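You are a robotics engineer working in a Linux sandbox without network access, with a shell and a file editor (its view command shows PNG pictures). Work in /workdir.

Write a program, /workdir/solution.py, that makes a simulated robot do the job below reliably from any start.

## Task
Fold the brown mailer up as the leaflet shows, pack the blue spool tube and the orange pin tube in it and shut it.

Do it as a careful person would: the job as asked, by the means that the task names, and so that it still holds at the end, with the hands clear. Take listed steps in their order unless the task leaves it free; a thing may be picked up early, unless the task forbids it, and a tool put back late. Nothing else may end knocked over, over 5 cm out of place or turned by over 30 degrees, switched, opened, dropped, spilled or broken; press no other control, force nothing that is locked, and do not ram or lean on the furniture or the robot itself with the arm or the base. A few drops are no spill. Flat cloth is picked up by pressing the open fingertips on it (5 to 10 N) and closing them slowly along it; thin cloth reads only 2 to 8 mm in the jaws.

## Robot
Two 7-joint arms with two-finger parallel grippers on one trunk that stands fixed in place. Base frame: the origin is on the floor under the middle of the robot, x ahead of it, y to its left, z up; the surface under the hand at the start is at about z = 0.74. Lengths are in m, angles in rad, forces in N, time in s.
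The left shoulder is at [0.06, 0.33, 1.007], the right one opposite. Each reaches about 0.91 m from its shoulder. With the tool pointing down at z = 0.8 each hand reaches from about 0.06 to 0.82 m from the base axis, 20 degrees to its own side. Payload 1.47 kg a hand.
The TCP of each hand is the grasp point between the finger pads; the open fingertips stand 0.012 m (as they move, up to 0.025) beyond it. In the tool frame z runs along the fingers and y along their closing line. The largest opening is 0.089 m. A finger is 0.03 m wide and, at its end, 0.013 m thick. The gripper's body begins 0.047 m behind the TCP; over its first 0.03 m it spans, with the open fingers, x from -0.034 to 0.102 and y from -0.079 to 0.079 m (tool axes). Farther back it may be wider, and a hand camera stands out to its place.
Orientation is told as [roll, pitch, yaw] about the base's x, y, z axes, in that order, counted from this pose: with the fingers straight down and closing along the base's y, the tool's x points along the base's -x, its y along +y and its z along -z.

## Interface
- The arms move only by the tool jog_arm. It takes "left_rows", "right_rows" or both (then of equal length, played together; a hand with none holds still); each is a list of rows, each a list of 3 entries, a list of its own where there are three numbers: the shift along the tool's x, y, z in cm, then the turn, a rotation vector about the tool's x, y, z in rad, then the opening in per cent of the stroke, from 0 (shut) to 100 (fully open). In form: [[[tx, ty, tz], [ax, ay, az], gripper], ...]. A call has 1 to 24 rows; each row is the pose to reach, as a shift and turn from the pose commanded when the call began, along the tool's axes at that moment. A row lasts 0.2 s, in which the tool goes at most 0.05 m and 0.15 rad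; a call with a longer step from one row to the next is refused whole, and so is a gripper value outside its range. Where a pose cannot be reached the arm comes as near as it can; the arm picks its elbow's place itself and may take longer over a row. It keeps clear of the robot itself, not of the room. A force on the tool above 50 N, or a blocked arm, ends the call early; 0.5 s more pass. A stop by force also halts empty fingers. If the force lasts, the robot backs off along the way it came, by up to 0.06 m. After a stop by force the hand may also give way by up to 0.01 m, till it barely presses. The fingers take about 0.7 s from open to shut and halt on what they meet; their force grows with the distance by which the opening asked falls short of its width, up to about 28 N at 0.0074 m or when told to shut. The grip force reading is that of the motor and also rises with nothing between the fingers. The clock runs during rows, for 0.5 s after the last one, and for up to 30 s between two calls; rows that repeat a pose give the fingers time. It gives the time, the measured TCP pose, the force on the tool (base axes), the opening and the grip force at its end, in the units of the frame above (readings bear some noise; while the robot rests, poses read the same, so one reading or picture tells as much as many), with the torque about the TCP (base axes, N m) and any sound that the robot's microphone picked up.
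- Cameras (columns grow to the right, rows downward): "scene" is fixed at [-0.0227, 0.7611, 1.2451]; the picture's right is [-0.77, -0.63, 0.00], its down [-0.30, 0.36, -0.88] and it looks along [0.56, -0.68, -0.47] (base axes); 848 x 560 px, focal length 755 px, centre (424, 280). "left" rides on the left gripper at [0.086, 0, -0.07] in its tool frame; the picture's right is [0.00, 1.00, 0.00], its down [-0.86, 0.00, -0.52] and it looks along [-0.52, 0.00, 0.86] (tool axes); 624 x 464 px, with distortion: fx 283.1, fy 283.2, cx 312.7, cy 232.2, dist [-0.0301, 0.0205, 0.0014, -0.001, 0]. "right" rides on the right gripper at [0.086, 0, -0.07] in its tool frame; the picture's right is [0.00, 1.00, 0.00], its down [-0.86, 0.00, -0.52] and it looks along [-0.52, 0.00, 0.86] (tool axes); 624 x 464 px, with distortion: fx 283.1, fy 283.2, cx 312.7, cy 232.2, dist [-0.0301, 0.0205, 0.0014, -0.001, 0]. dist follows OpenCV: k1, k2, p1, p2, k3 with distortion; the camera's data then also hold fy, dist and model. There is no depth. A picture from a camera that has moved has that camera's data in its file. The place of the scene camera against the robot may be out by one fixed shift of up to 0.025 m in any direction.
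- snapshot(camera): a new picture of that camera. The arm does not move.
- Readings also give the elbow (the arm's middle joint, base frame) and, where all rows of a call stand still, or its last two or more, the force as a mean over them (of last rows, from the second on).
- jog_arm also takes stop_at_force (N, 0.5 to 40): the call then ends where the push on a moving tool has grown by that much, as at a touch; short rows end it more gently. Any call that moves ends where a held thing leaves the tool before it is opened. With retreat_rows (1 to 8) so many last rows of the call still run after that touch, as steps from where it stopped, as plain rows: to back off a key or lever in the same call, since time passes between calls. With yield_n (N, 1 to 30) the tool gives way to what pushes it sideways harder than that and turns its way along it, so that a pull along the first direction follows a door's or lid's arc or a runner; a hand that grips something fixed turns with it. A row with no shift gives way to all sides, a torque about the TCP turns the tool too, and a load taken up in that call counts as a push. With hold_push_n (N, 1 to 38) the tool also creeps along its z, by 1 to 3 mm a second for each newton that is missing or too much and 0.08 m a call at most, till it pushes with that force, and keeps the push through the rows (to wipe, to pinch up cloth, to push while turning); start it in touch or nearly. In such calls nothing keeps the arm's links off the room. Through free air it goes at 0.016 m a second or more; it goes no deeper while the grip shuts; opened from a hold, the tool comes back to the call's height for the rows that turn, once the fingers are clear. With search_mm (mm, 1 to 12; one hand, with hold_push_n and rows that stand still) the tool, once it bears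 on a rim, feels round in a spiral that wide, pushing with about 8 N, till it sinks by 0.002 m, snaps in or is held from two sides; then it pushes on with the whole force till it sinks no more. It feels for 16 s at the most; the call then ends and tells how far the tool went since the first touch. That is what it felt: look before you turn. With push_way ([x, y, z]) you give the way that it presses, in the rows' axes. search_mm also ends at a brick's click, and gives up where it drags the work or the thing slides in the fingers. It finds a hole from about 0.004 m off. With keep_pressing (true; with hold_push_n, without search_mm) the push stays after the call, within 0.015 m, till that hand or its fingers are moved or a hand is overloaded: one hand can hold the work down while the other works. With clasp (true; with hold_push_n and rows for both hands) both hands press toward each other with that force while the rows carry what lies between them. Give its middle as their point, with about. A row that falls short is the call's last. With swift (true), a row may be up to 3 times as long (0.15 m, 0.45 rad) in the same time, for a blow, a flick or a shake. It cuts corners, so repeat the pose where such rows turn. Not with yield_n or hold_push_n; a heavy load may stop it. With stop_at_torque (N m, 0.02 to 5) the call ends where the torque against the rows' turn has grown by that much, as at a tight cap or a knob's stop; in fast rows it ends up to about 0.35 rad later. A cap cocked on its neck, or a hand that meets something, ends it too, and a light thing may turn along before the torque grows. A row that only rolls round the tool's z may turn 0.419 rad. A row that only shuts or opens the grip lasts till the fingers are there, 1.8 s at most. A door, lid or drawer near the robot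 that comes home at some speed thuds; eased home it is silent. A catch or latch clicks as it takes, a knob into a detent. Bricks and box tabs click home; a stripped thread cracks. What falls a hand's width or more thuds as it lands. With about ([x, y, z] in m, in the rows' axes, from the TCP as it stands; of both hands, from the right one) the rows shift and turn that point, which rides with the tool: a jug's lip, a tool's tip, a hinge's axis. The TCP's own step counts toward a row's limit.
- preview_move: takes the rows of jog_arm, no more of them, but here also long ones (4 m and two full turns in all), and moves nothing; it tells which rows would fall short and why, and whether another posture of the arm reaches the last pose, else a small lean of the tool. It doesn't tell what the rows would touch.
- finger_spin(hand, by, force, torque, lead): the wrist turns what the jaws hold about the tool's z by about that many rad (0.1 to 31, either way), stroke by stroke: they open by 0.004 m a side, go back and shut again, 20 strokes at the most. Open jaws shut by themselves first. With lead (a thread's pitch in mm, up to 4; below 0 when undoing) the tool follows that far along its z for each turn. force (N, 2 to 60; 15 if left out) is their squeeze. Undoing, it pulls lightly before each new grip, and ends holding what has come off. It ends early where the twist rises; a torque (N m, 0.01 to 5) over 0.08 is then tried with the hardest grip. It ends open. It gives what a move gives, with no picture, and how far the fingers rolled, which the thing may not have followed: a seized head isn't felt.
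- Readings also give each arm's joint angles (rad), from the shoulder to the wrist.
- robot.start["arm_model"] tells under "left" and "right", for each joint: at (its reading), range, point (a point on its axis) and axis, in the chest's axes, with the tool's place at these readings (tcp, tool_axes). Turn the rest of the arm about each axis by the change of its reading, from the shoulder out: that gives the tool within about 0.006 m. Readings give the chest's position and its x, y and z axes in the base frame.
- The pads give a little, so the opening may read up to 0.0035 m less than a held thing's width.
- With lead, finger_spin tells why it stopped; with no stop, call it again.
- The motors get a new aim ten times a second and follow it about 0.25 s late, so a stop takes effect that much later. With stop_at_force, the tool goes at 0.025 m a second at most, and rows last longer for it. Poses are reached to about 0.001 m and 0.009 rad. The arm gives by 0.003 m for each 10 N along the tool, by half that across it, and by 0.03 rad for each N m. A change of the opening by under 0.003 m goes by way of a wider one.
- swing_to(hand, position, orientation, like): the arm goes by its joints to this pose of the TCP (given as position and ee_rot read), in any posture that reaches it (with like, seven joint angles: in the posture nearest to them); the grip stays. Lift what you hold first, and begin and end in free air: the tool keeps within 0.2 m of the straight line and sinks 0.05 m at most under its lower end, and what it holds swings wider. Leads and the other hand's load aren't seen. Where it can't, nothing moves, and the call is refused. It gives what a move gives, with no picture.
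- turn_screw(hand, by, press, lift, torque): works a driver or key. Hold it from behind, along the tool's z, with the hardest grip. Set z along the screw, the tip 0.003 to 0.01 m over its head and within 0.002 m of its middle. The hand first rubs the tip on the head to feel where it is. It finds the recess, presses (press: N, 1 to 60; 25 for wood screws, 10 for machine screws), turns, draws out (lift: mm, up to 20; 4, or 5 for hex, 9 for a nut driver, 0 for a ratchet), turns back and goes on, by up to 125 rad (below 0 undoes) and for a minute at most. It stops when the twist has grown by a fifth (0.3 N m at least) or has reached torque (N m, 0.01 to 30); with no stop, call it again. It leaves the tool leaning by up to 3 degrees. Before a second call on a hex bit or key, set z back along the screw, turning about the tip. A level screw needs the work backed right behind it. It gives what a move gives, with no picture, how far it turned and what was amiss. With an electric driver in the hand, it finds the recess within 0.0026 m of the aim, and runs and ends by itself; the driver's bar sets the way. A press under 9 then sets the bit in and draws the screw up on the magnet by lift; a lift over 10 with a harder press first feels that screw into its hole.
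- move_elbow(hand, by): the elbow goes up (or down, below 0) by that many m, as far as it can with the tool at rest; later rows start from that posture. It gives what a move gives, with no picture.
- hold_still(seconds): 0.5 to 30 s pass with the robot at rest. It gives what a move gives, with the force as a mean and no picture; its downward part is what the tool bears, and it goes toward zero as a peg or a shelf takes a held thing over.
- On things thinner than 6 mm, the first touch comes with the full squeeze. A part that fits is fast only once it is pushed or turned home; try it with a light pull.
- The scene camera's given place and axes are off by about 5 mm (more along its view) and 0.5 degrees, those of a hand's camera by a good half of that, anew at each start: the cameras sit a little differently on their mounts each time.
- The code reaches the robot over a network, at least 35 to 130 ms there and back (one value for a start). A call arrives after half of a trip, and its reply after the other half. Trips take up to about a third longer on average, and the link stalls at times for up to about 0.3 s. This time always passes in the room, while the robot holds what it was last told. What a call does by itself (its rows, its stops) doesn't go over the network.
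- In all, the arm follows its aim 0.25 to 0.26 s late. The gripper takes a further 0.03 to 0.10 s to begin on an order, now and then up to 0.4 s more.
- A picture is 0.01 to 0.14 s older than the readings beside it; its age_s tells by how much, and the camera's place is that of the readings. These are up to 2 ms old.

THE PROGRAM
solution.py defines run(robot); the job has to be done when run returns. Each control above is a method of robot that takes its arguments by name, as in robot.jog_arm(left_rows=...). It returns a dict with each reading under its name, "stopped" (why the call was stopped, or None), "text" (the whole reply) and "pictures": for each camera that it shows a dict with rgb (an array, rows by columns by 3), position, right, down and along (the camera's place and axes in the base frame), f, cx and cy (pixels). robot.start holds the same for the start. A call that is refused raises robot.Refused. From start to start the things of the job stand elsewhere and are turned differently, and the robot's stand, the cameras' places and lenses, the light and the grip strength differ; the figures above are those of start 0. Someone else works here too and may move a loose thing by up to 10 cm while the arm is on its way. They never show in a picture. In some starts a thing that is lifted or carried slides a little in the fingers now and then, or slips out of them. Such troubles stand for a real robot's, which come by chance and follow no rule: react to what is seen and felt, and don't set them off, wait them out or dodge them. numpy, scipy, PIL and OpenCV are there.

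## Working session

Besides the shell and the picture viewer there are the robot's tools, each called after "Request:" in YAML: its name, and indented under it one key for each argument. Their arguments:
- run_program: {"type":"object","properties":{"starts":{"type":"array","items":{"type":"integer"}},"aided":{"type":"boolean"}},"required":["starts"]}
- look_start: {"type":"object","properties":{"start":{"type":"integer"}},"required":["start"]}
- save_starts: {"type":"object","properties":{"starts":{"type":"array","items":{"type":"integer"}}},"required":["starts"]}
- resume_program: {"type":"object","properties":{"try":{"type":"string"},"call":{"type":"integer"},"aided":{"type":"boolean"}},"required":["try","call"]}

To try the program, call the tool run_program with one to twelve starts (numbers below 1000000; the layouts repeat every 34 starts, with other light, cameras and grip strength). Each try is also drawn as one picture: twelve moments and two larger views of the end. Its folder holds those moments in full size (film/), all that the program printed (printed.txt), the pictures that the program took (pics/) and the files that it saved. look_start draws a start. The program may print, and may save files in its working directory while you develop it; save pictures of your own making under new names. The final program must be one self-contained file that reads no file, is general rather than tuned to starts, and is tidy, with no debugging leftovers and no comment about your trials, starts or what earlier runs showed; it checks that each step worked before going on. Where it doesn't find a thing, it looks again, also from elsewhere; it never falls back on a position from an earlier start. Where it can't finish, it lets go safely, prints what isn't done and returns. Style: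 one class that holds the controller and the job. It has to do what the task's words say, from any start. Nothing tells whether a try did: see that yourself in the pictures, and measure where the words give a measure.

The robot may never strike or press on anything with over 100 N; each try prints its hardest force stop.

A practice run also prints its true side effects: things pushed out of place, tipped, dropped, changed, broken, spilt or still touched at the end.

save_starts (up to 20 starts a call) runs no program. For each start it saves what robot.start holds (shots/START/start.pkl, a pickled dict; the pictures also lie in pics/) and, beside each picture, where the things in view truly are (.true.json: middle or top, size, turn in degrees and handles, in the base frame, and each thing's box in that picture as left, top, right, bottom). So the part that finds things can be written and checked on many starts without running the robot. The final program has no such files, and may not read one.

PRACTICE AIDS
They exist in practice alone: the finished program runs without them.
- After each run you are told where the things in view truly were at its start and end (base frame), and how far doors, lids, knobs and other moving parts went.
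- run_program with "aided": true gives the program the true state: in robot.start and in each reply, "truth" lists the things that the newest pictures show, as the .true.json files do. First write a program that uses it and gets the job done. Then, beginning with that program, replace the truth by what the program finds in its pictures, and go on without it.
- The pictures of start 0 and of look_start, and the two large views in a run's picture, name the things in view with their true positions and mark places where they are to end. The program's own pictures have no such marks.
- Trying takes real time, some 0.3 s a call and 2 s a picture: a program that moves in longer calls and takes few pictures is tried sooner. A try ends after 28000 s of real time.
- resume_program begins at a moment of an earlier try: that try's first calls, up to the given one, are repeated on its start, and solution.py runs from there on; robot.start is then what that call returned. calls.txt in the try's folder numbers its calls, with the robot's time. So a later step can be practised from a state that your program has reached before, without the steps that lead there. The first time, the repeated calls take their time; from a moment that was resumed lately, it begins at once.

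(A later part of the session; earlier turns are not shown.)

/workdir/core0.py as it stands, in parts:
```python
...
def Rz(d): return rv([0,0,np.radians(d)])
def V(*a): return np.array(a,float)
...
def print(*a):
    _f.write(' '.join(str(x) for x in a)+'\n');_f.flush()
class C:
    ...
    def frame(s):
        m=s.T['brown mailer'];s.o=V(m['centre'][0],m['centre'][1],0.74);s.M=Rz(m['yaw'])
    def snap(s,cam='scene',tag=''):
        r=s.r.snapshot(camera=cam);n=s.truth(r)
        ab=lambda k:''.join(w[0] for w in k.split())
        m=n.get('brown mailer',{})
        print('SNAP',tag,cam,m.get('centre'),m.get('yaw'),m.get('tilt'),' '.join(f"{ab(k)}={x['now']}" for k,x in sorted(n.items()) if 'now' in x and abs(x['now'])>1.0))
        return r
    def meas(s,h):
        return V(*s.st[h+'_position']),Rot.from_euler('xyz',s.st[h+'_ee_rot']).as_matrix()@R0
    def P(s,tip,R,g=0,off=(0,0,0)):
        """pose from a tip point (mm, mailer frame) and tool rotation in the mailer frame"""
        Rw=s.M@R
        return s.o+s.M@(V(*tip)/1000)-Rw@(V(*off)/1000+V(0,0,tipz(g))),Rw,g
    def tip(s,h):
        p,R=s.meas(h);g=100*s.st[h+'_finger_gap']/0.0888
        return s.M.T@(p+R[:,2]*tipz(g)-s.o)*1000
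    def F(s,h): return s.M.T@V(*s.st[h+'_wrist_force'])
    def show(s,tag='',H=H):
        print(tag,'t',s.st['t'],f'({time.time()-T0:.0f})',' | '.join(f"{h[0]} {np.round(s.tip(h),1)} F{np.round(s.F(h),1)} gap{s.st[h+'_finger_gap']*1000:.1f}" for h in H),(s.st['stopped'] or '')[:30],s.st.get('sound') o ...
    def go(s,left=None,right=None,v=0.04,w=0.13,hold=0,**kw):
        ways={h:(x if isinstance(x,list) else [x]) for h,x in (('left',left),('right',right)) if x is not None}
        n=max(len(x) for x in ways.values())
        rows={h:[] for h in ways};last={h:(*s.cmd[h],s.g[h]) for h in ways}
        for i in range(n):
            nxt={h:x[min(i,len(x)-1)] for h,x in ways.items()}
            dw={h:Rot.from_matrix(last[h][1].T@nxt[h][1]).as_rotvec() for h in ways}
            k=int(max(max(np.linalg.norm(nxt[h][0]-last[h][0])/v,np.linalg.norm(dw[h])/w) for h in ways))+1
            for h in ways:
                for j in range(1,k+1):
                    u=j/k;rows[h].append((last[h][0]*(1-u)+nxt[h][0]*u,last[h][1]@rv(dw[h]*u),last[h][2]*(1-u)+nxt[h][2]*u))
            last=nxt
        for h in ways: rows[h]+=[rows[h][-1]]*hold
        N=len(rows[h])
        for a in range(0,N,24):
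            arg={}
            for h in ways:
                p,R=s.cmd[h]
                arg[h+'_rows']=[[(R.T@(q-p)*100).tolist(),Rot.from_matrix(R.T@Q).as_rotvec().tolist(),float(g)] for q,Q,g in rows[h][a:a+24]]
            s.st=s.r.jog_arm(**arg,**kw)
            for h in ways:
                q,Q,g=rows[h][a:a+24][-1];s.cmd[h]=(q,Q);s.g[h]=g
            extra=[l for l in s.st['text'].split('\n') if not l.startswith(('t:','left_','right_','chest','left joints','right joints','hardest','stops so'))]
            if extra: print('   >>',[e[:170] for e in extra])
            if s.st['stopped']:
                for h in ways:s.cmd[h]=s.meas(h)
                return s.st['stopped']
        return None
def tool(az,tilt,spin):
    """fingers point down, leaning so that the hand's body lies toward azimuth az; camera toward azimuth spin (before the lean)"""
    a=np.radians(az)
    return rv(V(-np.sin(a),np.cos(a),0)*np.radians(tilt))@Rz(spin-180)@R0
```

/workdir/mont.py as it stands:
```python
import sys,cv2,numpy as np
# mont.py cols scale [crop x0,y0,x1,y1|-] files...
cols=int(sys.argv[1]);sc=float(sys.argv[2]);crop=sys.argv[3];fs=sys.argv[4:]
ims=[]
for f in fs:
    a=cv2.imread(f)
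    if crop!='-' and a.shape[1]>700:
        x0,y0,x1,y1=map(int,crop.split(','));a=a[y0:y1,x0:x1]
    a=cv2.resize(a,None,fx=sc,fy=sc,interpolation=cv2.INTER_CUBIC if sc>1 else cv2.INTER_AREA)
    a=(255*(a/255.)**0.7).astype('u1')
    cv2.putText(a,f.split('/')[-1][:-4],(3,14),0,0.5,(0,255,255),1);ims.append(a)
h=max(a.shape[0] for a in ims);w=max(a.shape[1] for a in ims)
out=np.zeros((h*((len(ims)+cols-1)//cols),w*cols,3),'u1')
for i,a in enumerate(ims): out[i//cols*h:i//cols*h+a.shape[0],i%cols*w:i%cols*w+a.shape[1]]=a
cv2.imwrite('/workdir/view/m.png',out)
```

View /workdir/view/m.png

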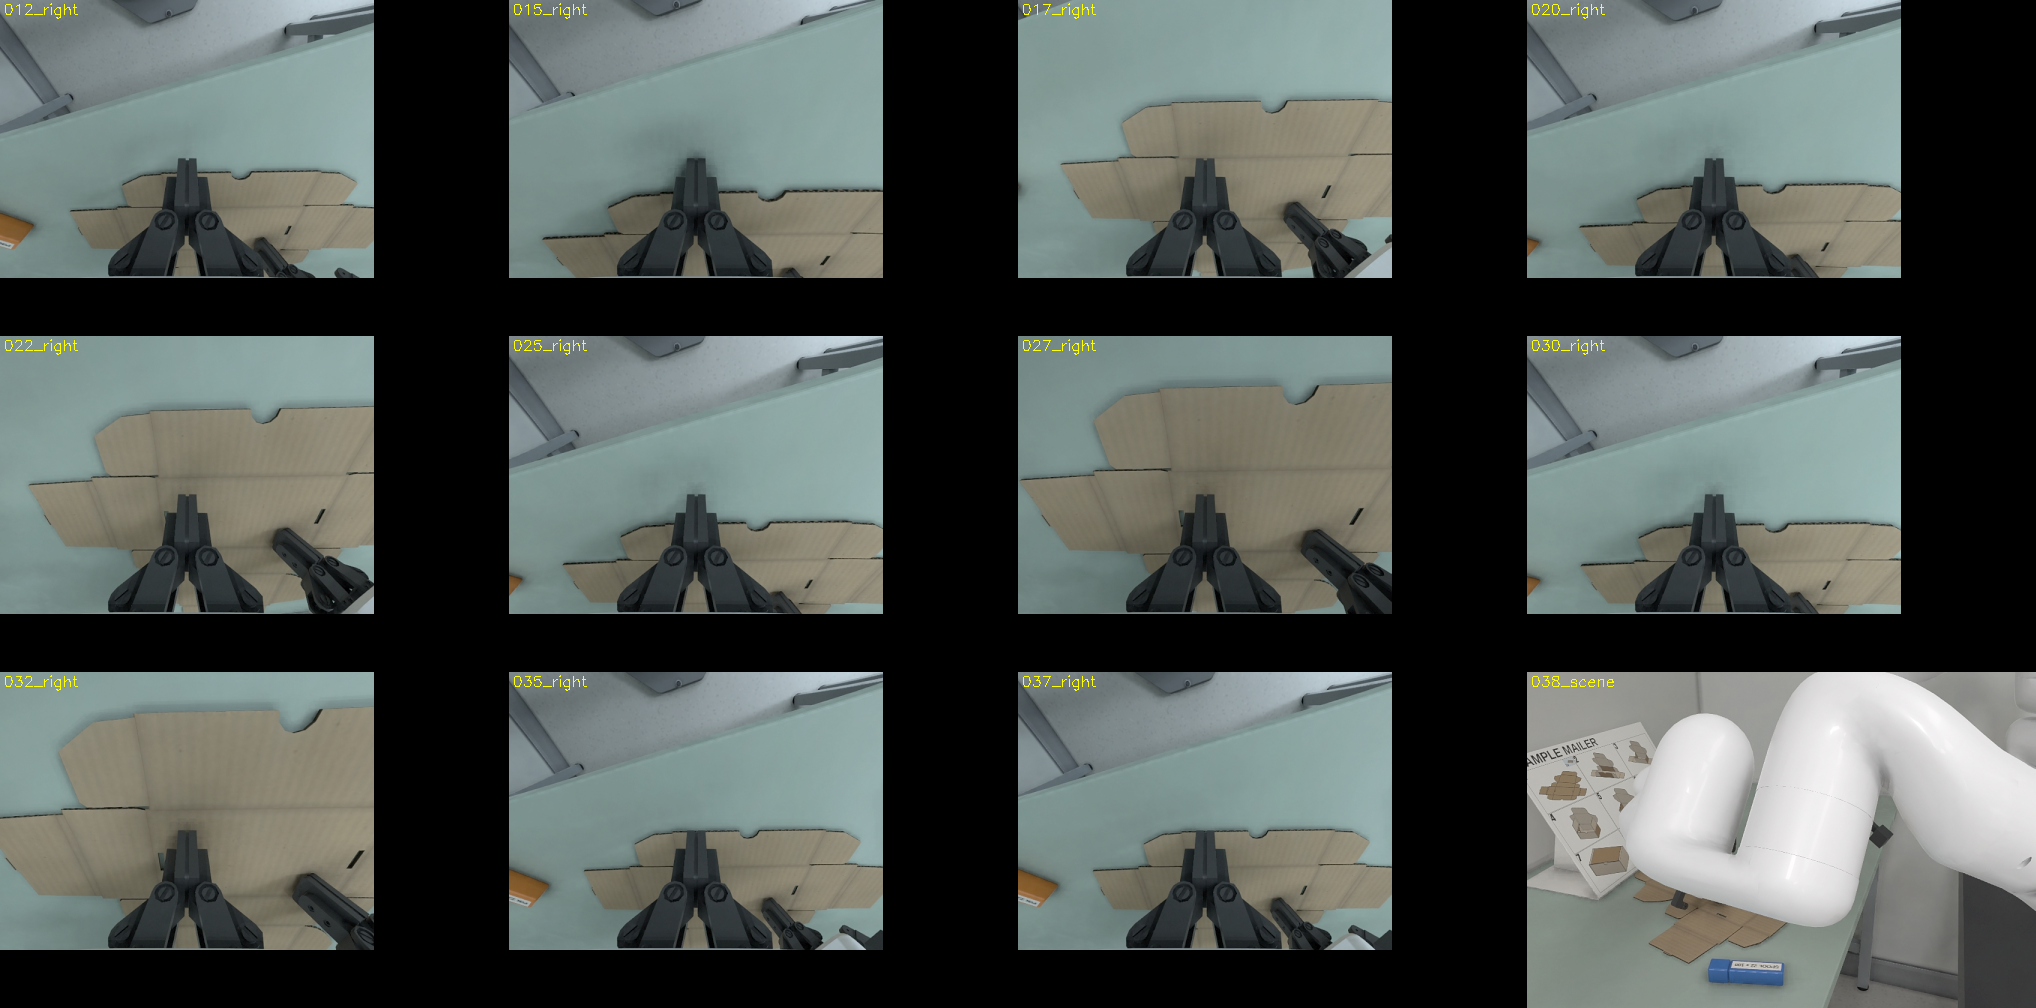

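```bash
cd /workdir; python3 - <<'E'
s=open('/workdir/core0.py').read()
s=s.replace("            if s.st['stopped']:","            if 'hold_push_n' in kw:\n                for h in ways:s.cmd[h]=s.meas(h)\n            if s.st['stopped']:")
open('/workdir/core0.py','w').write(s)
E
cat > e3.py <<'E'
def run(robot):
    s=C(robot);s.frame();r=('right',)
    RL=tool(180,25,-90);RR=tool(0,0,-90);off=(-15,0,0)
    s.go(s.P((-45,28,15),RL),s.P((60,-118,20),RR,0,off),hold=1)
    s.go(s.P((-45,28,-4),RL),s.P((60,-118,0),RR,0,off),v=0.006,hold=2);s.show('hold')
    s.snap('right');s.frame()
    s.go(right=s.P((60,-109,0),RR,0,off),hold=5,hold_push_n=8,push_way=[-1,0,0]);s.show('push')
    for dz in (4,8,14):
        p,R=s.cmd['right']
        s.go(right=(p+V(0,0,dz/1000),R,0),v=0.002,hold=2,hold_push_n=8,push_way=[-1,0,0]);s.show('up')
        n=s.snap('right')
    if s.T['front wall']['now']<10: return
    def arc(a,L,x=60,n=1.5):
        t=np.radians(a);return s.P((x,-51.5-L*np.cos(t)-n*np.sin(t),1.5+L*np.sin(t)-n*np.cos(t)),RR,0,off)
    L=54
    s.go(right=[arc(a,L) for a in range(30,46,5)],hold=3);s.show('45',r);s.snap('right','45')
    s.go(right=s.P((60,-130,45),RR,0,off),hold=2);s.snap('right','rel')
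    s.go(right=[s.P((60,-130,0),RR,0,off)]*2+[s.P((60,-109,0),RR,0,off)]*2,hold=2);s.show('again',r);s.snap('right','again')
    if s.T['front wall']['now']<5: return
    s.go(right=[arc(a,L) for a in range(5,46,5)]+[arc(60,50),arc(75,45),arc(90,45)],hold=3);s.show('90',r);s.snap('right','90')
    for A in (120,150,170):
        s.go(right=s.P((60,-125,20),RR,0,off),hold=2);s.snap('right','rel')
        s.go(right=[arc(a,45) for a in range(30,A+1,10)],hold=3);s.show(A,r);s.snap('right',A)
    s.go(right=[arc(120,65),arc(90,65),s.P((60,-125,60),RR,0,off)],hold=2);s.snap('right','rel')
    s.r.hold_still(seconds=4);s.snap('right','later');s.snap()
E
cat core0.py e3.py > solution.py
```

```text
(no output)
```

Request:
run_program:
  starts: [19]
  aided: true

```text
start 19: the program ran to its end; ended at 14 s after 10 calls; force stops 0; side effects: sample box is still touched; picture: runs/008_start19/film.png
truly, at the start (base frame, m): brown mailer middle [0.553, 0.042, 0.741], turned -106.0 degrees; blue spool tube middle [0.466, 0.258, 0.753], turned 15.0 degrees; brown mailer inside top [0.557, 0.04, 0.743], turned -106.0 degrees; orange pin tube middle [0.441, -0.249, 0.753], turned -149.0 degrees; brown mailer left front ear middle [0.505, 0.166, 0.741], turned to -0.0 degrees (shut 90.0, open 0.0); brown mailer left inner wall middle [0.602, 0.218, 0.741], turned to -0.0 degrees (shut 90.0, open 0.0); brown mailer left wall top middle [0.593, 0.187, 0.741], turned to -0.0 degrees (shut 90.0, open 0.0); brown mailer left outer wall middle [0.584, 0.155, 0.741], turned to -0.0 degrees (shut 90.0, open 0.0); brown mailer front wall middle [0.475, 0.063, 0.741], turned to 0.0 degrees (shut 90.0, open 0.0); brown mailer left back ear middle [0.658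, 0.124, 0.741], turned to 0.0 degrees (shut 90.0, open 0.0); brown mailer right front ear middle [0.447, -0.041, 0.741], turned to -0.0 degrees (shut 90.0, open 0.0); brown mailer right inner wall middle [0.503, -0.135, 0.741], turned to -0.0 degrees (shut 90.0, open 0.0); brown mailer right wall top middle [0.512, -0.104, 0.741], turned to -0.0 degrees (shut 90.0, open 0.0); brown mailer right outer wall middle [0.521, -0.072, 0.741], turned to -0.0 degrees (shut 90.0, open 0.0); brown mailer back wall middle [0.631, 0.02, 0.741], turned to -0.0 degrees (shut 90.0, open 0.0); brown mailer left lid wing middle [0.734, 0.093, 0.741], turned to 0.0 degrees (shut 90.0, open 0.0)
truly, at the end (base frame, m): brown mailer middle [0.561, 0.038, 0.741], turned -102.0 degrees; blue spool tube middle [0.466, 0.258, 0.753], turned 15.0 degrees; brown mailer inside top [0.565, 0.037, 0.743], turned -102.0 degrees; brown mailer front wall middle [0.482, 0.055, 0.742], turned to -0.0 degrees (shut 90.0, open 0.0); brown mailer right front ear middle [0.461, -0.05, 0.742], turned to 0.0 degrees (shut 90.0, open 0.0); brown mailer left outer wall middle [0.586, 0.154, 0.742], turned to 0.0 degrees (shut 90.0, open 0.0); brown mailer left back ear middle [0.661, 0.127, 0.742], turned to 0.1 degrees (shut 90.0, open 0.0); brown mailer back wall middle [0.64, 0.021, 0.742], turned to 0.1 degrees (shut 90.0, open 0.0); brown mailer left wall top middle [0.593, 0.186, 0.742], turned to -0.0 degrees (shut 90.0, open 0.0); brown mailer left front ear middle [0.506, 0.16, 0.742], turned to 0.0 degrees (shut 90.0, open 0.0); brown mailer right outer wall middle [0.536, -0.077, 0.742], turned to 0.0 degrees (shut 90.0, open 0.0); brown mailer left inner wall middle [0.599, 0.217, 0.742],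 turned to -0.0 degrees (shut 90.0, open 0.0); brown mailer left lid wing middle [0.739, 0.101, 0.742], turned to 0.0 degrees (shut 90.0, open 0.0); brown mailer lid middle [0.718, 0.004, 0.742], turned to 0.0 degrees (shut 90.0, open 0.0); brown mailer right wall top middle [0.529, -0.109, 0.742], turned to -0.0 degrees (shut 90.0, open 0.0); brown mailer right inner wall middle [0.523, -0.141, 0.742], turned to -0.0 degrees (shut 90.0, open 0.0)
truly, parts that move: brown mailer left front ear turns from 90 (shut) to 0 (open) degrees: -0 at the start, -0 to -0 on the way, 0 at the end; brown mailer left inner wall turns from 90 (shut) to 0 (open) degrees: -0 at the start, -0 to -0 on the way, -0 at the end; brown mailer left wall top turns from 90 (shut) to 0 (open) degrees: -0 at the start, -0 to -0 on the way, -0 at the end; brown mailer left outer wall turns from 90 (shut) to 0 (open) degrees: -0 at the start, -0 to -0 on the way, 0 at the end; brown mailer front wall turns from 90 (shut) to 0 (open) degrees: 0 at the start, 0 to 5.9 on the way, -0 at the end; brown mailer left back ear turns from 90 (shut) to 0 (open) degrees: 0 at the start, 0 to 0.1 on the way, 0.1 at the end; brown mailer right front ear turns from 90 (shut) to 0 (open) degrees: -0 at the start, -0 to -0 on the way, 0 at the end; brown mailer right inner wall turns from 90 (shut) to 0 (open) degrees: -0 at the start, -0 to -0 on the way, -0 at the end
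```

```bash
cd /workdir; for d in $(ls -dt runs/* | head -1); do echo $d; cat $d/log.txt; done
```

```text
runs/008_start19
hold t 5.3 (12) l [-44.   30.5   4.6] F[-2.7 -4.8 14.4] gap0.0 | r [  60.5 -133.6    0.2] F[0.4 0.5 1.7] gap0.0  
SNAP  right [0.553, 0.041, 0.741] -106.0 0 
push t 7.3 (22) l [-45.2  31.8   4.8] F[ 0.2 -1.5 13.3] gap0.0 | r [  60.7 -120.5    0.2] F[ 2.3 -5.5  4.9] gap0.0  
up t 9.0 (28) l [-45.9  33.3   5.1] F[-0.4  1.3 13. ] gap0.0 | r [  62.5 -116.9    0.7] F[ 1.9 -4.2  0.3] gap0.0  
SNAP  right [0.559, 0.039, 0.741] -103.0 0 
up t 11.1 (37) l [-45.9  34.3   5.1] F[-0.   3.3 11.1] gap0.0 | r [  63.2 -113.5    7.8] F[ 4.  -6.3  0.5] gap0.0  
SNAP  right [0.56, 0.039, 0.741] -103.0 0 fw=5.9
up t 13.9 (47) l [-45.8  34.4   5.1] F[-0.1  2.7 12. ] gap0.0 | r [ 60.5 -85.   24.6] F[-0.2  1.   0.6] gap0.0  
SNAP  right [0.561, 0.038, 0.741] -102.0 0 
```

```bash
cd /workdir; cat > e4.py <<'E'
def run(robot):
    s=C(robot);s.o=V(0,0,0.74);s.M=Rz(-90)
    # mailer-like frame: x=-Y, y=X ; press on the flat blank (3mm)
    for a in (0,8,16,25,35,45,55):
        RL=tool(180,a,-90);RR=tool(-90,-a,-90) if 0 else tool(0,a,180)
        t=np.radians(a)
        zl=3+5*np.sin(t)-2;zr=3+12*np.sin(t)-2
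        s.go(s.P((-170,580,zl+9),RL),s.P((70,520,zr+9),RR),hold=1)
        s.go(s.P((-170,580,zl),RL),s.P((70,520,zr),RR),v=0.005,hold=3)
        for h in H:
            p,R=s.meas(h);print(a,h,np.round(s.tip(h),2),np.round(R[2],4),np.round(s.F(h),1))
        s.go(s.P((-170,580,zl+12),RL),s.P((70,520,zr+12),RR))
    s.go(s.P((-60,500,130),tool(180,0,-90)),s.P((70,520,130),tool(0,55,180)),hold=1);s.snap('right')
    s.go(s.P((-40,500,150),tool(180,0,180)),s.P((30,500,60),tool(0,55,180)),hold=1);s.snap('right')
E
cat core0.py e4.py > solution.py
```

```text
(no output)
```

Request:
run_program:
  starts: [19]

```text
start 19: the program ran to its end; ended at 34 s after 25 calls; force stops 0; side effects: none; picture: runs/009_start19/film.png
truly, at the start (base frame, m): brown mailer middle [0.553, 0.042, 0.741], turned -106.0 degrees; blue spool tube middle [0.466, 0.258, 0.753], turned 15.0 degrees; brown mailer inside top [0.557, 0.04, 0.743], turned -106.0 degrees; orange pin tube middle [0.441, -0.249, 0.753], turned -149.0 degrees; brown mailer left front ear middle [0.505, 0.166, 0.741], turned to -0.0 degrees (shut 90.0, open 0.0); brown mailer left inner wall middle [0.602, 0.218, 0.741], turned to -0.0 degrees (shut 90.0, open 0.0); brown mailer left wall top middle [0.593, 0.187, 0.741], turned to -0.0 degrees (shut 90.0, open 0.0); brown mailer left outer wall middle [0.584, 0.155, 0.741], turned to -0.0 degrees (shut 90.0, open 0.0); brown mailer front wall middle [0.475, 0.063, 0.741], turned to 0.0 degrees (shut 90.0, open 0.0); brown mailer left back ear middle [0.658, 0.124, 0.741], turned to 0.0 degrees (shut 90.0, open 0.0); brown mailer right front ear middle [0.447, -0.041, 0.741], turned to -0.0 degrees (shut 90.0, open 0.0); brown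 mailer right inner wall middle [0.503, -0.135, 0.741], turned to -0.0 degrees (shut 90.0, open 0.0); brown mailer right wall top middle [0.512, -0.104, 0.741], turned to -0.0 degrees (shut 90.0, open 0.0); brown mailer right outer wall middle [0.521, -0.072, 0.741], turned to -0.0 degrees (shut 90.0, open 0.0); brown mailer back wall middle [0.631, 0.02, 0.741], turned to -0.0 degrees (shut 90.0, open 0.0); brown mailer left lid wing middle [0.734, 0.093, 0.741], turned to 0.0 degrees (shut 90.0, open 0.0)
truly, at the end (base frame, m): brown mailer middle [0.554, 0.041, 0.742], turned -106.0 degrees; blue spool tube middle [0.466, 0.258, 0.753], turned 15.0 degrees; brown mailer inside top [0.558, 0.04, 0.743], turned -106.0 degrees; orange pin tube middle [0.441, -0.249, 0.753], turned -149.0 degrees; brown mailer right outer wall middle [0.522, -0.073, 0.742], turned to 0.0 degrees (shut 90.0, open 0.0); brown mailer right wall top middle [0.513, -0.105, 0.742], turned to 0.3 degrees (shut 90.0, open 0.0); brown mailer right front ear middle [0.448, -0.041, 0.742], turned to 0.0 degrees (shut 90.0, open 0.0); brown mailer right inner wall middle [0.505, -0.135, 0.742], turned to -0.0 degrees (shut 90.0, open 0.0); brown mailer right back ear middle [0.602, -0.084, 0.742], turned to 0.0 degrees (shut 90.0, open 0.0); brown mailer front wall middle [0.476, 0.062, 0.742], turned to 0.0 degrees (shut 90.0, open 0.0); brown mailer back wall middle [0.632, 0.019, 0.742], turned to -0.0 degrees (shut 90.0, open 0.0); brown mailer right lid wing middle [0.682, -0.097, 0.742], turned to 0.0 degrees (shut 90.0, open 0.0); brown mailer left front ear middle [0.506, 0.166, 0.742], turned to 0.0 degrees (shut 90.0, open 0.0); brown mailer left outer wall middle [0.586, 0.154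, 0.742], turned to 0.0 degrees (shut 90.0, open 0.0); brown mailer lid middle [0.708, -0.002, 0.742], turned to -0.0 degrees (shut 90.0, open 0.0); brown mailer left wall top middle [0.594, 0.186, 0.742], turned to -0.0 degrees (shut 90.0, open 0.0)
truly, parts that move: brown mailer left front ear turns from 90 (shut) to 0 (open) degrees: -0 at the start, -0 to -0 on the way, 0 at the end; brown mailer left inner wall turns from 90 (shut) to 0 (open) degrees: -0 at the start, -0 to 0.1 on the way, 0 at the end; brown mailer left wall top turns from 90 (shut) to 0 (open) degrees: -0 at the start, -0 to 0.3 on the way, -0 at the end; brown mailer left outer wall turns from 90 (shut) to 0 (open) degrees: -0 at the start, -0 to -0 on the way, 0 at the end; brown mailer front wall turns from 90 (shut) to 0 (open) degrees: 0 at the start, 0 to 0 on the way, 0 at the end; brown mailer left back ear turns from 90 (shut) to 0 (open) degrees: 0 at the start, 0 to 0 on the way, 0 at the end; brown mailer right front ear turns from 90 (shut) to 0 (open) degrees: -0 at the start, -0 to -0 on the way, 0 at the end; brown mailer right inner wall turns from 90 (shut) to 0 (open) degrees: -0 at the start, -0 to -0 on the way, -0 at the end
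```

```bash
cd /workdir; for d in $(ls -dt runs/* | head -1); do echo $d; cat $d/log.txt; done;  python3 mont.py 2 1.3 - $(ls $d/pics/*.png | tail -2)
```

```text
runs/009_start19
0 left [-169.47  580.95    2.87] [-0.002  0.003 -1.   ] [-1.6 -1.4  3.2]
0 right [ 69.2  519.35   3.27] [ 0.     0.002 -1.   ] [ 0.1 -1.   2. ]
8 left [-170.12  580.8     3.81] [ 0.     -0.1395 -0.9902] [-0.9  1.1  3.1]
8 right [ 70.77 519.95   5.2 ] [ 0.1376 -0.002  -0.9905] [-1.1  0.4  2.5]
16 left [-170.04  580.29    4.67] [ 0.     -0.2706 -0.9627] [-1.4 -0.7  3.8]
16 right [ 70.3  520.13   6.99] [ 0.2725 -0.0019 -0.9622] [ 0.3 -1.8  4.6]
25 left [-169.67  580.9     5.93] [ 0.     -0.4223 -0.9064] [-0.3 -0.9  3.3]
25 right [ 69.89 520.25   9.12] [ 0.4214 -0.0018 -0.9069] [ 1.2 -4.4  7.9]
35 left [-170.16  580.83    7.08] [-0.003  -0.5753 -0.8179] [-1.4 -1.8  7.4]
35 right [ 70.14 520.9   11.39] [ 0.5761  0.0041 -0.8173] [ 0.6 -0.7  7.6]
45 left [-169.2   581.49    8.43] [-0.005  -0.7096 -0.7045] [0.6 1.3 7.6]
45 right [ 70.07 519.81  13.36] [ 0.7068  0.0021 -0.7074] [ 1.1 -2.1  8. ]
55 left [-169.11  580.22   10.42] [-0.006  -0.8169 -0.5768] [-1.1 -3.   8.9]
55 right [ 69.79 520.13  14.98] [ 0.8215  0.004  -0.5702] [ 1.7 -2.9  9.6]
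SNAP  right None None None 
   >> ['left hand out of reach, approached as far as the arm can: row 12 (row 12: joint 7 at its end (1 is at the shoulder); short by 0.003 m and 0.157 rad)']
SNAP  right None None None 
```

View /workdir/view/m.png

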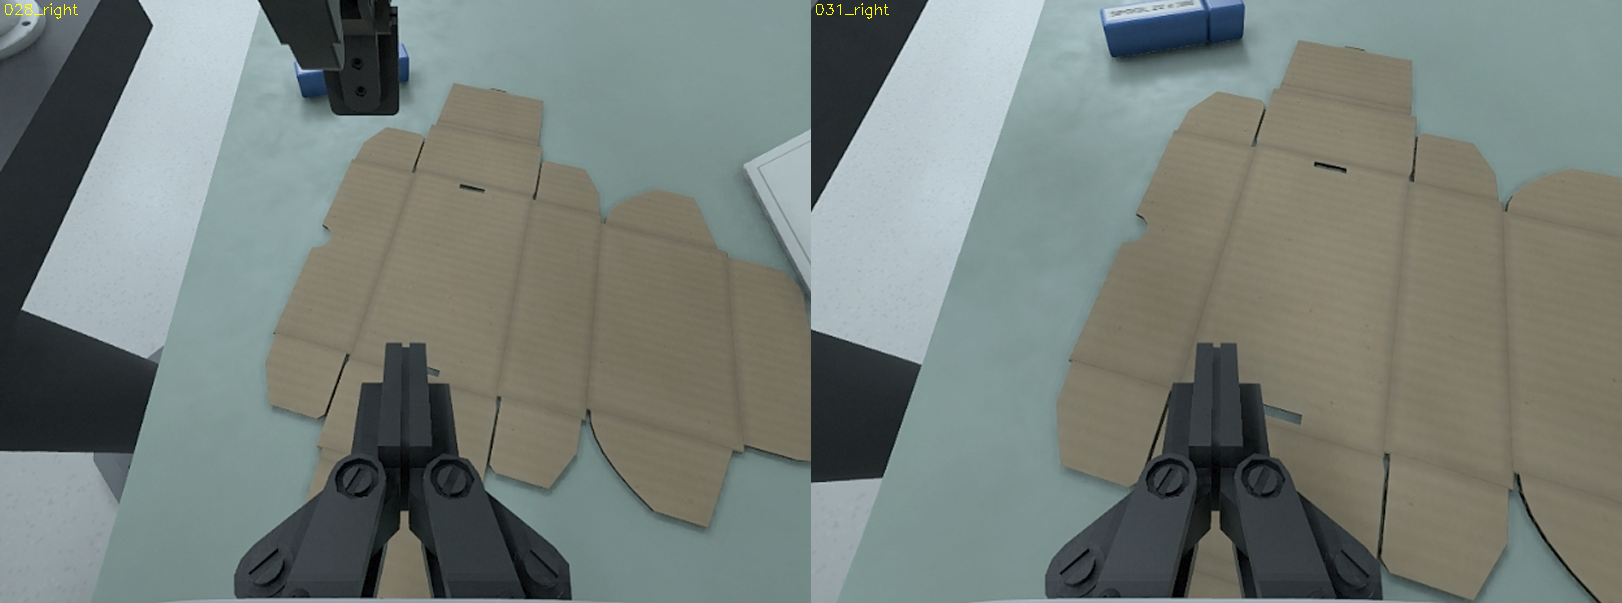

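```bash
cd /workdir
cat > e3.py <<'E'
def run(robot):
    s=C(robot);s.frame();r=('right',)
    RL=tool(180,30,60);RR=tool(0,0,-90);off=(-14.2,0,0);X=25
    s.go(s.P((-10,5,120),tool(180,15,-15)),s.P((X,-118,80),RR,0,off))
    s.go(s.P((-10,5,15),RL),s.P((X,-116,15),RR,0,off),hold=1)
    s.go(s.P((-10,5,-5),RL),s.P((X,-116,0.3),RR,0,off),v=0.006,hold=2);s.show('hold')
    s.snap('right');s.frame()
    s.go(right=s.P((X,-110,0.3),RR,0,off),hold=5,hold_push_n=9,push_way=[-1,0,0]);s.show('push')
    for dz in (4,8,14):
        p,R=s.cmd['right']
        s.go(right=(p+V(0,0,dz/1000),R,0),v=0.002,hold=2,hold_push_n=9,push_way=[-1,0,0]);s.show('up')
        n=s.snap('right')
    if s.T['front wall']['now']<10: return
    def arc(a,L,x=X,n=1.5):
        t=np.radians(a);return s.P((x,-51.5-L*np.cos(t)-n*np.sin(t),1.5+L*np.sin(t)-n*np.cos(t)),RR,0,off)
    L=55
    s.go(right=[arc(a,L) for a in range(30,46,5)],hold=3);s.show('45',r);s.snap('right','45')
    s.go(right=s.P((X,-130,45),RR,0,off),hold=2);s.snap('right','rel')
    if s.T['front wall']['now']<5: return
    X=60
    s.go(s.P((-10,5,10),RL));s.go([s.P((-45,25,10),RL)]*2+[s.P((-45,25,-3),RL)],[s.P((X,-130,0.5),RR,0,off)]*2+[s.P((X,-109,0.5),RR,0,off)],hold=2);s.show('again',r)
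    s.go(right=[arc(a,L,X) for a in range(5,46,5)]+[arc(60,50,X),arc(75,45,X),arc(90,45,X)],hold=3);s.show('90',r);s.snap('right','90')
    for A in (120,150,170):
        s.go(right=s.P((X,-125,20),RR,0,off),hold=2);s.snap('right','rel')
        s.go(right=[arc(a,45,X) for a in range(30,A+1,10)],hold=3);s.show(A,r);s.snap('right',A)
    s.go(right=[arc(120,65,X),arc(90,65,X),s.P((X,-125,60),RR,0,off)],hold=2);s.snap('right','rel')
    s.r.hold_still(seconds=4);s.snap('right','later');s.snap()
E
cat core0.py e3.py > solution.py
```

```text
(no output)
```

Request:
run_program:
  starts: [19]
  aided: true

```text
start 19: the program ran to its end; ended at 16 s after 11 calls; force stops 0; side effects: sample box is still touched; picture: runs/010_start19/film.png
truly, at the start (base frame, m): brown mailer middle [0.553, 0.042, 0.741], turned -106.0 degrees; blue spool tube middle [0.466, 0.258, 0.753], turned 15.0 degrees; brown mailer inside top [0.557, 0.04, 0.743], turned -106.0 degrees; orange pin tube middle [0.441, -0.249, 0.753], turned -149.0 degrees; brown mailer left front ear middle [0.505, 0.166, 0.741], turned to -0.0 degrees (shut 90.0, open 0.0); brown mailer left inner wall middle [0.602, 0.218, 0.741], turned to -0.0 degrees (shut 90.0, open 0.0); brown mailer left wall top middle [0.593, 0.187, 0.741], turned to -0.0 degrees (shut 90.0, open 0.0); brown mailer left outer wall middle [0.584, 0.155, 0.741], turned to -0.0 degrees (shut 90.0, open 0.0); brown mailer front wall middle [0.475, 0.063, 0.741], turned to 0.0 degrees (shut 90.0, open 0.0); brown mailer left back ear middle [0.658, 0.124, 0.741], turned to 0.0 degrees (shut 90.0, open 0.0); brown mailer right front ear middle [0.447, -0.041, 0.741], turned to -0.0 degrees (shut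 90.0, open 0.0); brown mailer right inner wall middle [0.503, -0.135, 0.741], turned to -0.0 degrees (shut 90.0, open 0.0); brown mailer right wall top middle [0.512, -0.104, 0.741], turned to -0.0 degrees (shut 90.0, open 0.0); brown mailer right outer wall middle [0.521, -0.072, 0.741], turned to -0.0 degrees (shut 90.0, open 0.0); brown mailer back wall middle [0.631, 0.02, 0.741], turned to -0.0 degrees (shut 90.0, open 0.0); brown mailer left lid wing middle [0.734, 0.093, 0.741], turned to 0.0 degrees (shut 90.0, open 0.0)
truly, at the end (base frame, m): brown mailer middle [0.56, 0.04, 0.741], turned -104.0 degrees; blue spool tube middle [0.466, 0.258, 0.753], turned 15.0 degrees; brown mailer inside top [0.564, 0.039, 0.743], turned -104.0 degrees; orange pin tube middle [0.441, -0.249, 0.753], turned -149.0 degrees; brown mailer front wall middle [0.482, 0.06, 0.741], turned to 0.0 degrees (shut 90.0, open 0.0); brown mailer back wall middle [0.639, 0.019, 0.741], turned to 0.0 degrees (shut 90.0, open 0.0); brown mailer left outer wall middle [0.59, 0.154, 0.742], turned to 0.4 degrees (shut 90.0, open 0.0); brown mailer right front ear middle [0.456, -0.045, 0.742], turned to 0.0 degrees (shut 90.0, open 0.0); brown mailer left back ear middle [0.664, 0.124, 0.742], turned to 0.0 degrees (shut 90.0, open 0.0); brown mailer left front ear middle [0.51, 0.164, 0.742], turned to 0.1 degrees (shut 90.0, open 0.0); brown mailer left wall top middle [0.598, 0.186, 0.742], turned to -0.0 degrees (shut 90.0, open 0.0); brown mailer right outer wall middle [0.531, -0.075, 0.742], turned to 0.1 degrees (shut 90.0, open 0.0); brown mailer right back ear middle [0.61, -0.084, 0.742], turned to 0.0 degrees (shut 90.0, open 0.0); brown mailer lid middle [0.716, 0.0, 0.742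], turned to -0.0 degrees (shut 90.0, open 0.0); brown mailer left inner wall middle [0.606, 0.217, 0.742], turned to -0.0 degrees (shut 90.0, open 0.0); brown mailer right wall top middle [0.523, -0.106, 0.742], turned to -0.0 degrees (shut 90.0, open 0.0)
truly, parts that move: brown mailer left front ear turns from 90 (shut) to 0 (open) degrees: -0 at the start, -0 to 0.1 on the way, 0.1 at the end; brown mailer left inner wall turns from 90 (shut) to 0 (open) degrees: -0 at the start, -0 to -0 on the way, -0 at the end; brown mailer left wall top turns from 90 (shut) to 0 (open) degrees: -0 at the start, -0 to -0 on the way, -0 at the end; brown mailer left outer wall turns from 90 (shut) to 0 (open) degrees: -0 at the start, -0 to 0.4 on the way, 0.4 at the end; brown mailer front wall turns from 90 (shut) to 0 (open) degrees: 0 at the start, 0 to 8.7 on the way, 0 at the end; brown mailer left back ear turns from 90 (shut) to 0 (open) degrees: 0 at the start, 0 to 0 on the way, 0 at the end; brown mailer right front ear turns from 90 (shut) to 0 (open) degrees: -0 at the start, -0 to -0 on the way, 0 at the end; brown mailer right inner wall turns from 90 (shut) to 0 (open) degrees: -0 at the start, -0 to -0 on the way, -0 at the end
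```

```bash
cd /workdir; for d in $(ls -dt runs/* | head -1); do echo $d; cat $d/log.txt; done
```

```text
runs/010_start19
hold t 7.2 (15) l [-9.3  6.8  7. ] F[-1.5 -6.6 21.8] gap0.0 | r [  25.9 -130.3    0.3] F[-0.6  1.3  0.5] gap0.0  
SNAP  right [0.554, 0.041, 0.741] -106.0 0 
push t 9.3 (24) l [-10.9   8.4   7.5] F[-0.9  0.8 19. ] gap0.0 | r [  25.4 -120.4    0.2] F[ 2.6 -8.6  3.5] gap0.0  
up t 10.9 (29) l [-10.9   9.2   7.5] F[-1.2  1.1 18.8] gap0.0 | r [  25.7 -119.3    2.3] F[ 2.6 -8.3  0. ] gap0.0  
SNAP  right [0.559, 0.04, 0.741] -105.0 0 fw=1.8
up t 13.0 (40) l [-10.8   9.7   7.5] F[-1.3  1.5 17.8] gap0.0 | r [  25.8 -117.9    9.3] F[ 1.  -7.7 -0.6] gap0.0  
SNAP  right [0.56, 0.04, 0.741] -105.0 0 fw=8.7
up t 15.8 (51) l [-10.7   9.8   7.5] F[-0.8  1.6 18.3] gap0.0 | r [ 25.4 -95.3  26.1] F[-0.4 -0.1 -0.1] gap0.0  
SNAP  right [0.56, 0.04, 0.741] -104.0 0 
```

```bash
cd /workdir; cat > e3.py <<'E'
def run(robot):
    s=C(robot);s.frame();r=('right',)
    RL=tool(180,30,60);RR=tool(0,0,-90);off=(-14.2,0,0);X=22
    s.go(s.P((0,5,120),tool(180,15,-15)),s.P((X,-90,80),RR))
    s.go(s.P((0,5,15),RL),s.P((X,-75,12),RR),hold=1)
    s.go(s.P((0,5,-10),RL),s.P((X,-75,0.5),RR),v=0.006,hold=3);s.show('hold')
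    s.go(right=s.P((X,-87,0.5),RR),v=0.003,hold=0);s.show('drag')
    s.go(right=[s.P((X,-87,10),RR),s.P((X,-115,10),RR,0,off),s.P((X,-115,10),RR,0,off),s.P((X,-115,0),RR,0,off)],hold=2)
    s.snap('right');s.frame()
    y=-109
    for i in range(4):
        s.go(right=s.P((X,y,0),RR,0,off),hold=4,v=0.003);s.show(f'y{y}')
        f=-s.F('right')[1]
        if f>10:break
        y+=min(2.5,(13-f)/4)
    L=-y-51.5
    def arc(a,L,x=X,n=1.5):
        t=np.radians(a);return s.P((x,-51.5-L*np.cos(t)-n*np.sin(t),1.5+L*np.sin(t)-n*np.cos(t)),RR,0,off)
    for a in (8,16,24,32,45):
        s.go(right=[arc(a-6,L),arc(a-3,L),arc(a,L)],hold=4);s.show(a);s.snap('right')
        if s.T['front wall']['now']<3: return
    L=55
    s.go(right=s.P((X,-130,45),RR,0,off),hold=2);s.snap('right','rel')
    if s.T['front wall']['now']<5: return
    X=60
    s.go(s.P((0,5,10),RL));s.go([s.P((-45,25,10),RL)]*2+[s.P((-45,25,-6),RL)],[s.P((X,-130,0.5),RR,0,off)]*2+[s.P((X,-109,0.5),RR,0,off)],hold=2);s.show('again',r)
    s.go(right=[arc(a,L,X) for a in range(5,46,5)]+[arc(60,50,X),arc(75,45,X),arc(90,45,X)],hold=3);s.show('90',r);s.snap('right','90')
    for A in (120,150,170):
        s.go(right=s.P((X,-125,20),RR,0,off),hold=2);s.snap('right','rel')
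        s.go(right=[arc(a,45,X) for a in range(30,A+1,10)],hold=3);s.show(A,r);s.snap('right',A)
    s.go(right=[arc(120,65,X),arc(90,65,X),s.P((X,-125,60),RR,0,off)],hold=2);s.snap('right','rel')
    s.r.hold_still(seconds=4);s.snap('right','later');s.snap()
E
cat core0.py e3.py > solution.py
```

```text
(no output)
```

Request:
run_program:
  starts: [19]
  aided: true

```text
start 19: the program ran to its end; ended at 26 s after 16 calls; force stops 0; side effects: sample box is still touched; picture: runs/011_start19/film.png
truly, at the start (base frame, m): brown mailer middle [0.553, 0.042, 0.741], turned -106.0 degrees; blue spool tube middle [0.466, 0.258, 0.753], turned 15.0 degrees; brown mailer inside top [0.557, 0.04, 0.743], turned -106.0 degrees; orange pin tube middle [0.441, -0.249, 0.753], turned -149.0 degrees; brown mailer left front ear middle [0.505, 0.166, 0.741], turned to -0.0 degrees (shut 90.0, open 0.0); brown mailer left inner wall middle [0.602, 0.218, 0.741], turned to -0.0 degrees (shut 90.0, open 0.0); brown mailer left wall top middle [0.593, 0.187, 0.741], turned to -0.0 degrees (shut 90.0, open 0.0); brown mailer left outer wall middle [0.584, 0.155, 0.741], turned to -0.0 degrees (shut 90.0, open 0.0); brown mailer front wall middle [0.475, 0.063, 0.741], turned to 0.0 degrees (shut 90.0, open 0.0); brown mailer left back ear middle [0.658, 0.124, 0.741], turned to 0.0 degrees (shut 90.0, open 0.0); brown mailer right front ear middle [0.447, -0.041, 0.741], turned to -0.0 degrees (shut 90.0, open 0.0); brown mailer right inner wall middle [0.503, -0.135, 0.741], turned to -0.0 degrees (shut 90.0, open 0.0); brown mailer right wall top middle [0.512, -0.104, 0.741], turned to -0.0 degrees (shut 90.0, open 0.0); brown mailer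 right outer wall middle [0.521, -0.072, 0.741], turned to -0.0 degrees (shut 90.0, open 0.0); brown mailer back wall middle [0.631, 0.02, 0.741], turned to -0.0 degrees (shut 90.0, open 0.0); brown mailer left lid wing middle [0.734, 0.093, 0.741], turned to 0.0 degrees (shut 90.0, open 0.0)
truly, at the end (base frame, m): brown mailer middle [0.558, 0.039, 0.741], turned -105.0 degrees; blue spool tube middle [0.466, 0.258, 0.753], turned 15.0 degrees; brown mailer inside top [0.562, 0.038, 0.743], turned -105.0 degrees; brown mailer front wall middle [0.48, 0.06, 0.742], turned to 0.1 degrees (shut 90.0, open 0.0); brown mailer back wall middle [0.636, 0.018, 0.742], turned to 0.0 degrees (shut 90.0, open 0.0); brown mailer right front ear middle [0.453, -0.044, 0.742], turned to 0.1 degrees (shut 90.0, open 0.0); brown mailer left outer wall middle [0.589, 0.153, 0.742], turned to 0.7 degrees (shut 90.0, open 0.0); brown mailer left back ear middle [0.663, 0.123, 0.742], turned to 0.4 degrees (shut 90.0, open 0.0); brown mailer left front ear middle [0.509, 0.164, 0.742], turned to 0.0 degrees (shut 90.0, open 0.0); brown mailer right outer wall middle [0.527, -0.074, 0.742], turned to 0.1 degrees (shut 90.0, open 0.0); brown mailer left wall top middle [0.597, 0.185, 0.742], turned to -0.0 degrees (shut 90.0, open 0.0); brown mailer right back ear middle [0.607, -0.085, 0.742], turned to 0.0 degrees (shut 90.0, open 0.0); brown mailer lid middle [0.713, -0.002, 0.742], turned to -0.0 degrees (shut 90.0, open 0.0); brown mailer right wall top middle [0.519, -0.106, 0.742], turned to -0.0 degrees (shut 90.0, open 0.0); brown mailer left inner wall middle [0.605, 0.216, 0.743], turned to -0.0 degrees (shut 90.0, open 0.0); brown mailer left lid wing middle [0.739, 0.093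, 0.742], turned to 0.0 degrees (shut 90.0, open 0.0)
truly, parts that move: brown mailer left front ear turns from 90 (shut) to 0 (open) degrees: -0 at the start, -0 to -0 on the way, 0 at the end; brown mailer left inner wall turns from 90 (shut) to 0 (open) degrees: -0 at the start, -0 to -0 on the way, -0 at the end; brown mailer left wall top turns from 90 (shut) to 0 (open) degrees: -0 at the start, -0 to -0 on the way, -0 at the end; brown mailer left outer wall turns from 90 (shut) to 0 (open) degrees: -0 at the start, -0 to 0.7 on the way, 0.7 at the end; brown mailer front wall turns from 90 (shut) to 0 (open) degrees: 0 at the start, 0 to 9.5 on the way, 0.1 at the end; brown mailer left back ear turns from 90 (shut) to 0 (open) degrees: 0 at the start, 0 to 0.4 on the way, 0.4 at the end; brown mailer right front ear turns from 90 (shut) to 0 (open) degrees: -0 at the start, -0 to 0.1 on the way, 0.1 at the end; brown mailer right inner wall turns from 90 (shut) to 0 (open) degrees: -0 at the start, -0 to -0 on the way, -0 at the end
```

```bash
cd /workdir; for d in $(ls -dt runs/* | head -1); do echo $d; cat $d/log.txt; done
```

```text
runs/011_start19
hold t 8.7 (17) l [0.9 6.5 6.8] F[ -3.  -10.   30.5] gap0.0 | r [ 22.3 -75.7   3. ] F[-0.3  0.3  4.2] gap0.0  
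drag t 10.3 (22) l [1.  6.5 6.8] F[ -3.6 -10.4  30.2] gap0.0 | r [ 22.2 -85.9   3.4] F[-0.1  2.8  3.8] gap0.0  
SNAP  right [0.554, 0.041, 0.741] -106.0 0 
y-109 t 14.5 (34) l [0.4 5.4 6.9] F[-4.4 -8.5 30. ] gap0.0 | r [  22.2 -125.2    0.1] F[ 1.2 -1.9  1.2] gap0.0  
y-106.5 t 16.1 (39) l [0.4 5.5 6.9] F[-3.5 -7.4 30.8] gap0.0 | r [  22.3 -125.2    0.1] F[ 2.1 -4.1  1. ] gap0.0  
y-104.26940100287179 t 17.7 (44) l [0.5 6.7 7.1] F[-2.5 -5.9 28.8] gap0.0 | r [  22.4 -123.5    0.2] F[ 3.  -6.3  1.5] gap0.0  
y-102.60177715551572 t 19.3 (50) l [0.5 6.9 7.1] F[-3.  -5.  28.6] gap0.0 | r [  22.4 -123.4    0.2] F[ 3.  -8.1  3. ] gap0.0  
8 t 21.3 (55) l [0.3 8.  7.2] F[-2.1 -3.2 27.3] gap0.0 | r [  22.5 -121.4    4.9] F[ 1.  -6.8 -1.2] gap0.0  
SNAP  right [0.557, 0.04, 0.741] -105.0 0 fw=4.2
16 t 23.5 (63) l [0.2 8.2 7.2] F[-3.  -2.8 26.8] gap0.0 | r [  22.9 -120.5   10.3] F[ 1.6 -8.5 -2.1] gap0.0  
SNAP  right [0.558, 0.04, 0.741] -105.0 0 fw=9.5
24 t 25.6 (71) l [0.3 8.6 7.2] F[-2.1 -2.  27.3] gap0.0 | r [  21.9 -112.7   20.8] F[-0.5  0.4  0.5] gap0.0  
SNAP  right [0.558, 0.039, 0.741] -105.0 0 
```

```bash
cd /workdir
cat > e5.py <<'E'
def run(robot):
    s=C(robot);s.frame();r=('right',)
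    RL=tool(180,25,0);RR=tool(-90,20,-90);off=(-14.2,0,0);X=45
    s.go(s.P((-10,20,120),tool(180,15,-45)),s.P((120,-170,120),RR))
    s.go(s.P((-10,20,15),RL),hold=1)
    s.go(s.P((-10,20,0),RL),v=0.006,hold=2);s.show('hold')
    s.go(s.P((-10,-40,0),RL),v=0.01,hold=2);s.show('drag');s.snap('left');s.frame()
    s.go(s.P((-10,20,15),RL));s.go([s.P((-35,25,15),RL)]*2+[s.P((-35,25,-8),RL)],[s.P((X,-130,10),RR,0,off)]*2+[s.P((X,-120,-22),RR,0,off)],hold=2);s.show('hold2')
    def arc(a,L,x=X,n=1.5):
        t=np.radians(a);return s.P((x,-51.5-L*np.cos(t)-n*np.sin(t),1.5+L*np.sin(t)-n*np.cos(t)),RR,0,off)
    L=52;a0=-20
    for A in (20,35,60,90,120,150,170):
        s.go(right=[arc(a,L) for a in np.arange(a0,A+1,5)],hold=4);s.show(A);s.snap('right',A)
        a0=max(-15,A-70)
        s.go(right=[arc(a,L) for a in np.arange(A,a0-1,-10)]+[arc(a0,L)],hold=1);s.snap('right','rel')
    s.go(right=[arc(70,L),s.P((X,-125,60),RR,0,off)],hold=2);s.snap('right','rel')
    s.r.hold_still(seconds=4);s.snap('right','later');s.snap()
E
cat core0.py e5.py > solution.py
```

```text
(no output)
```

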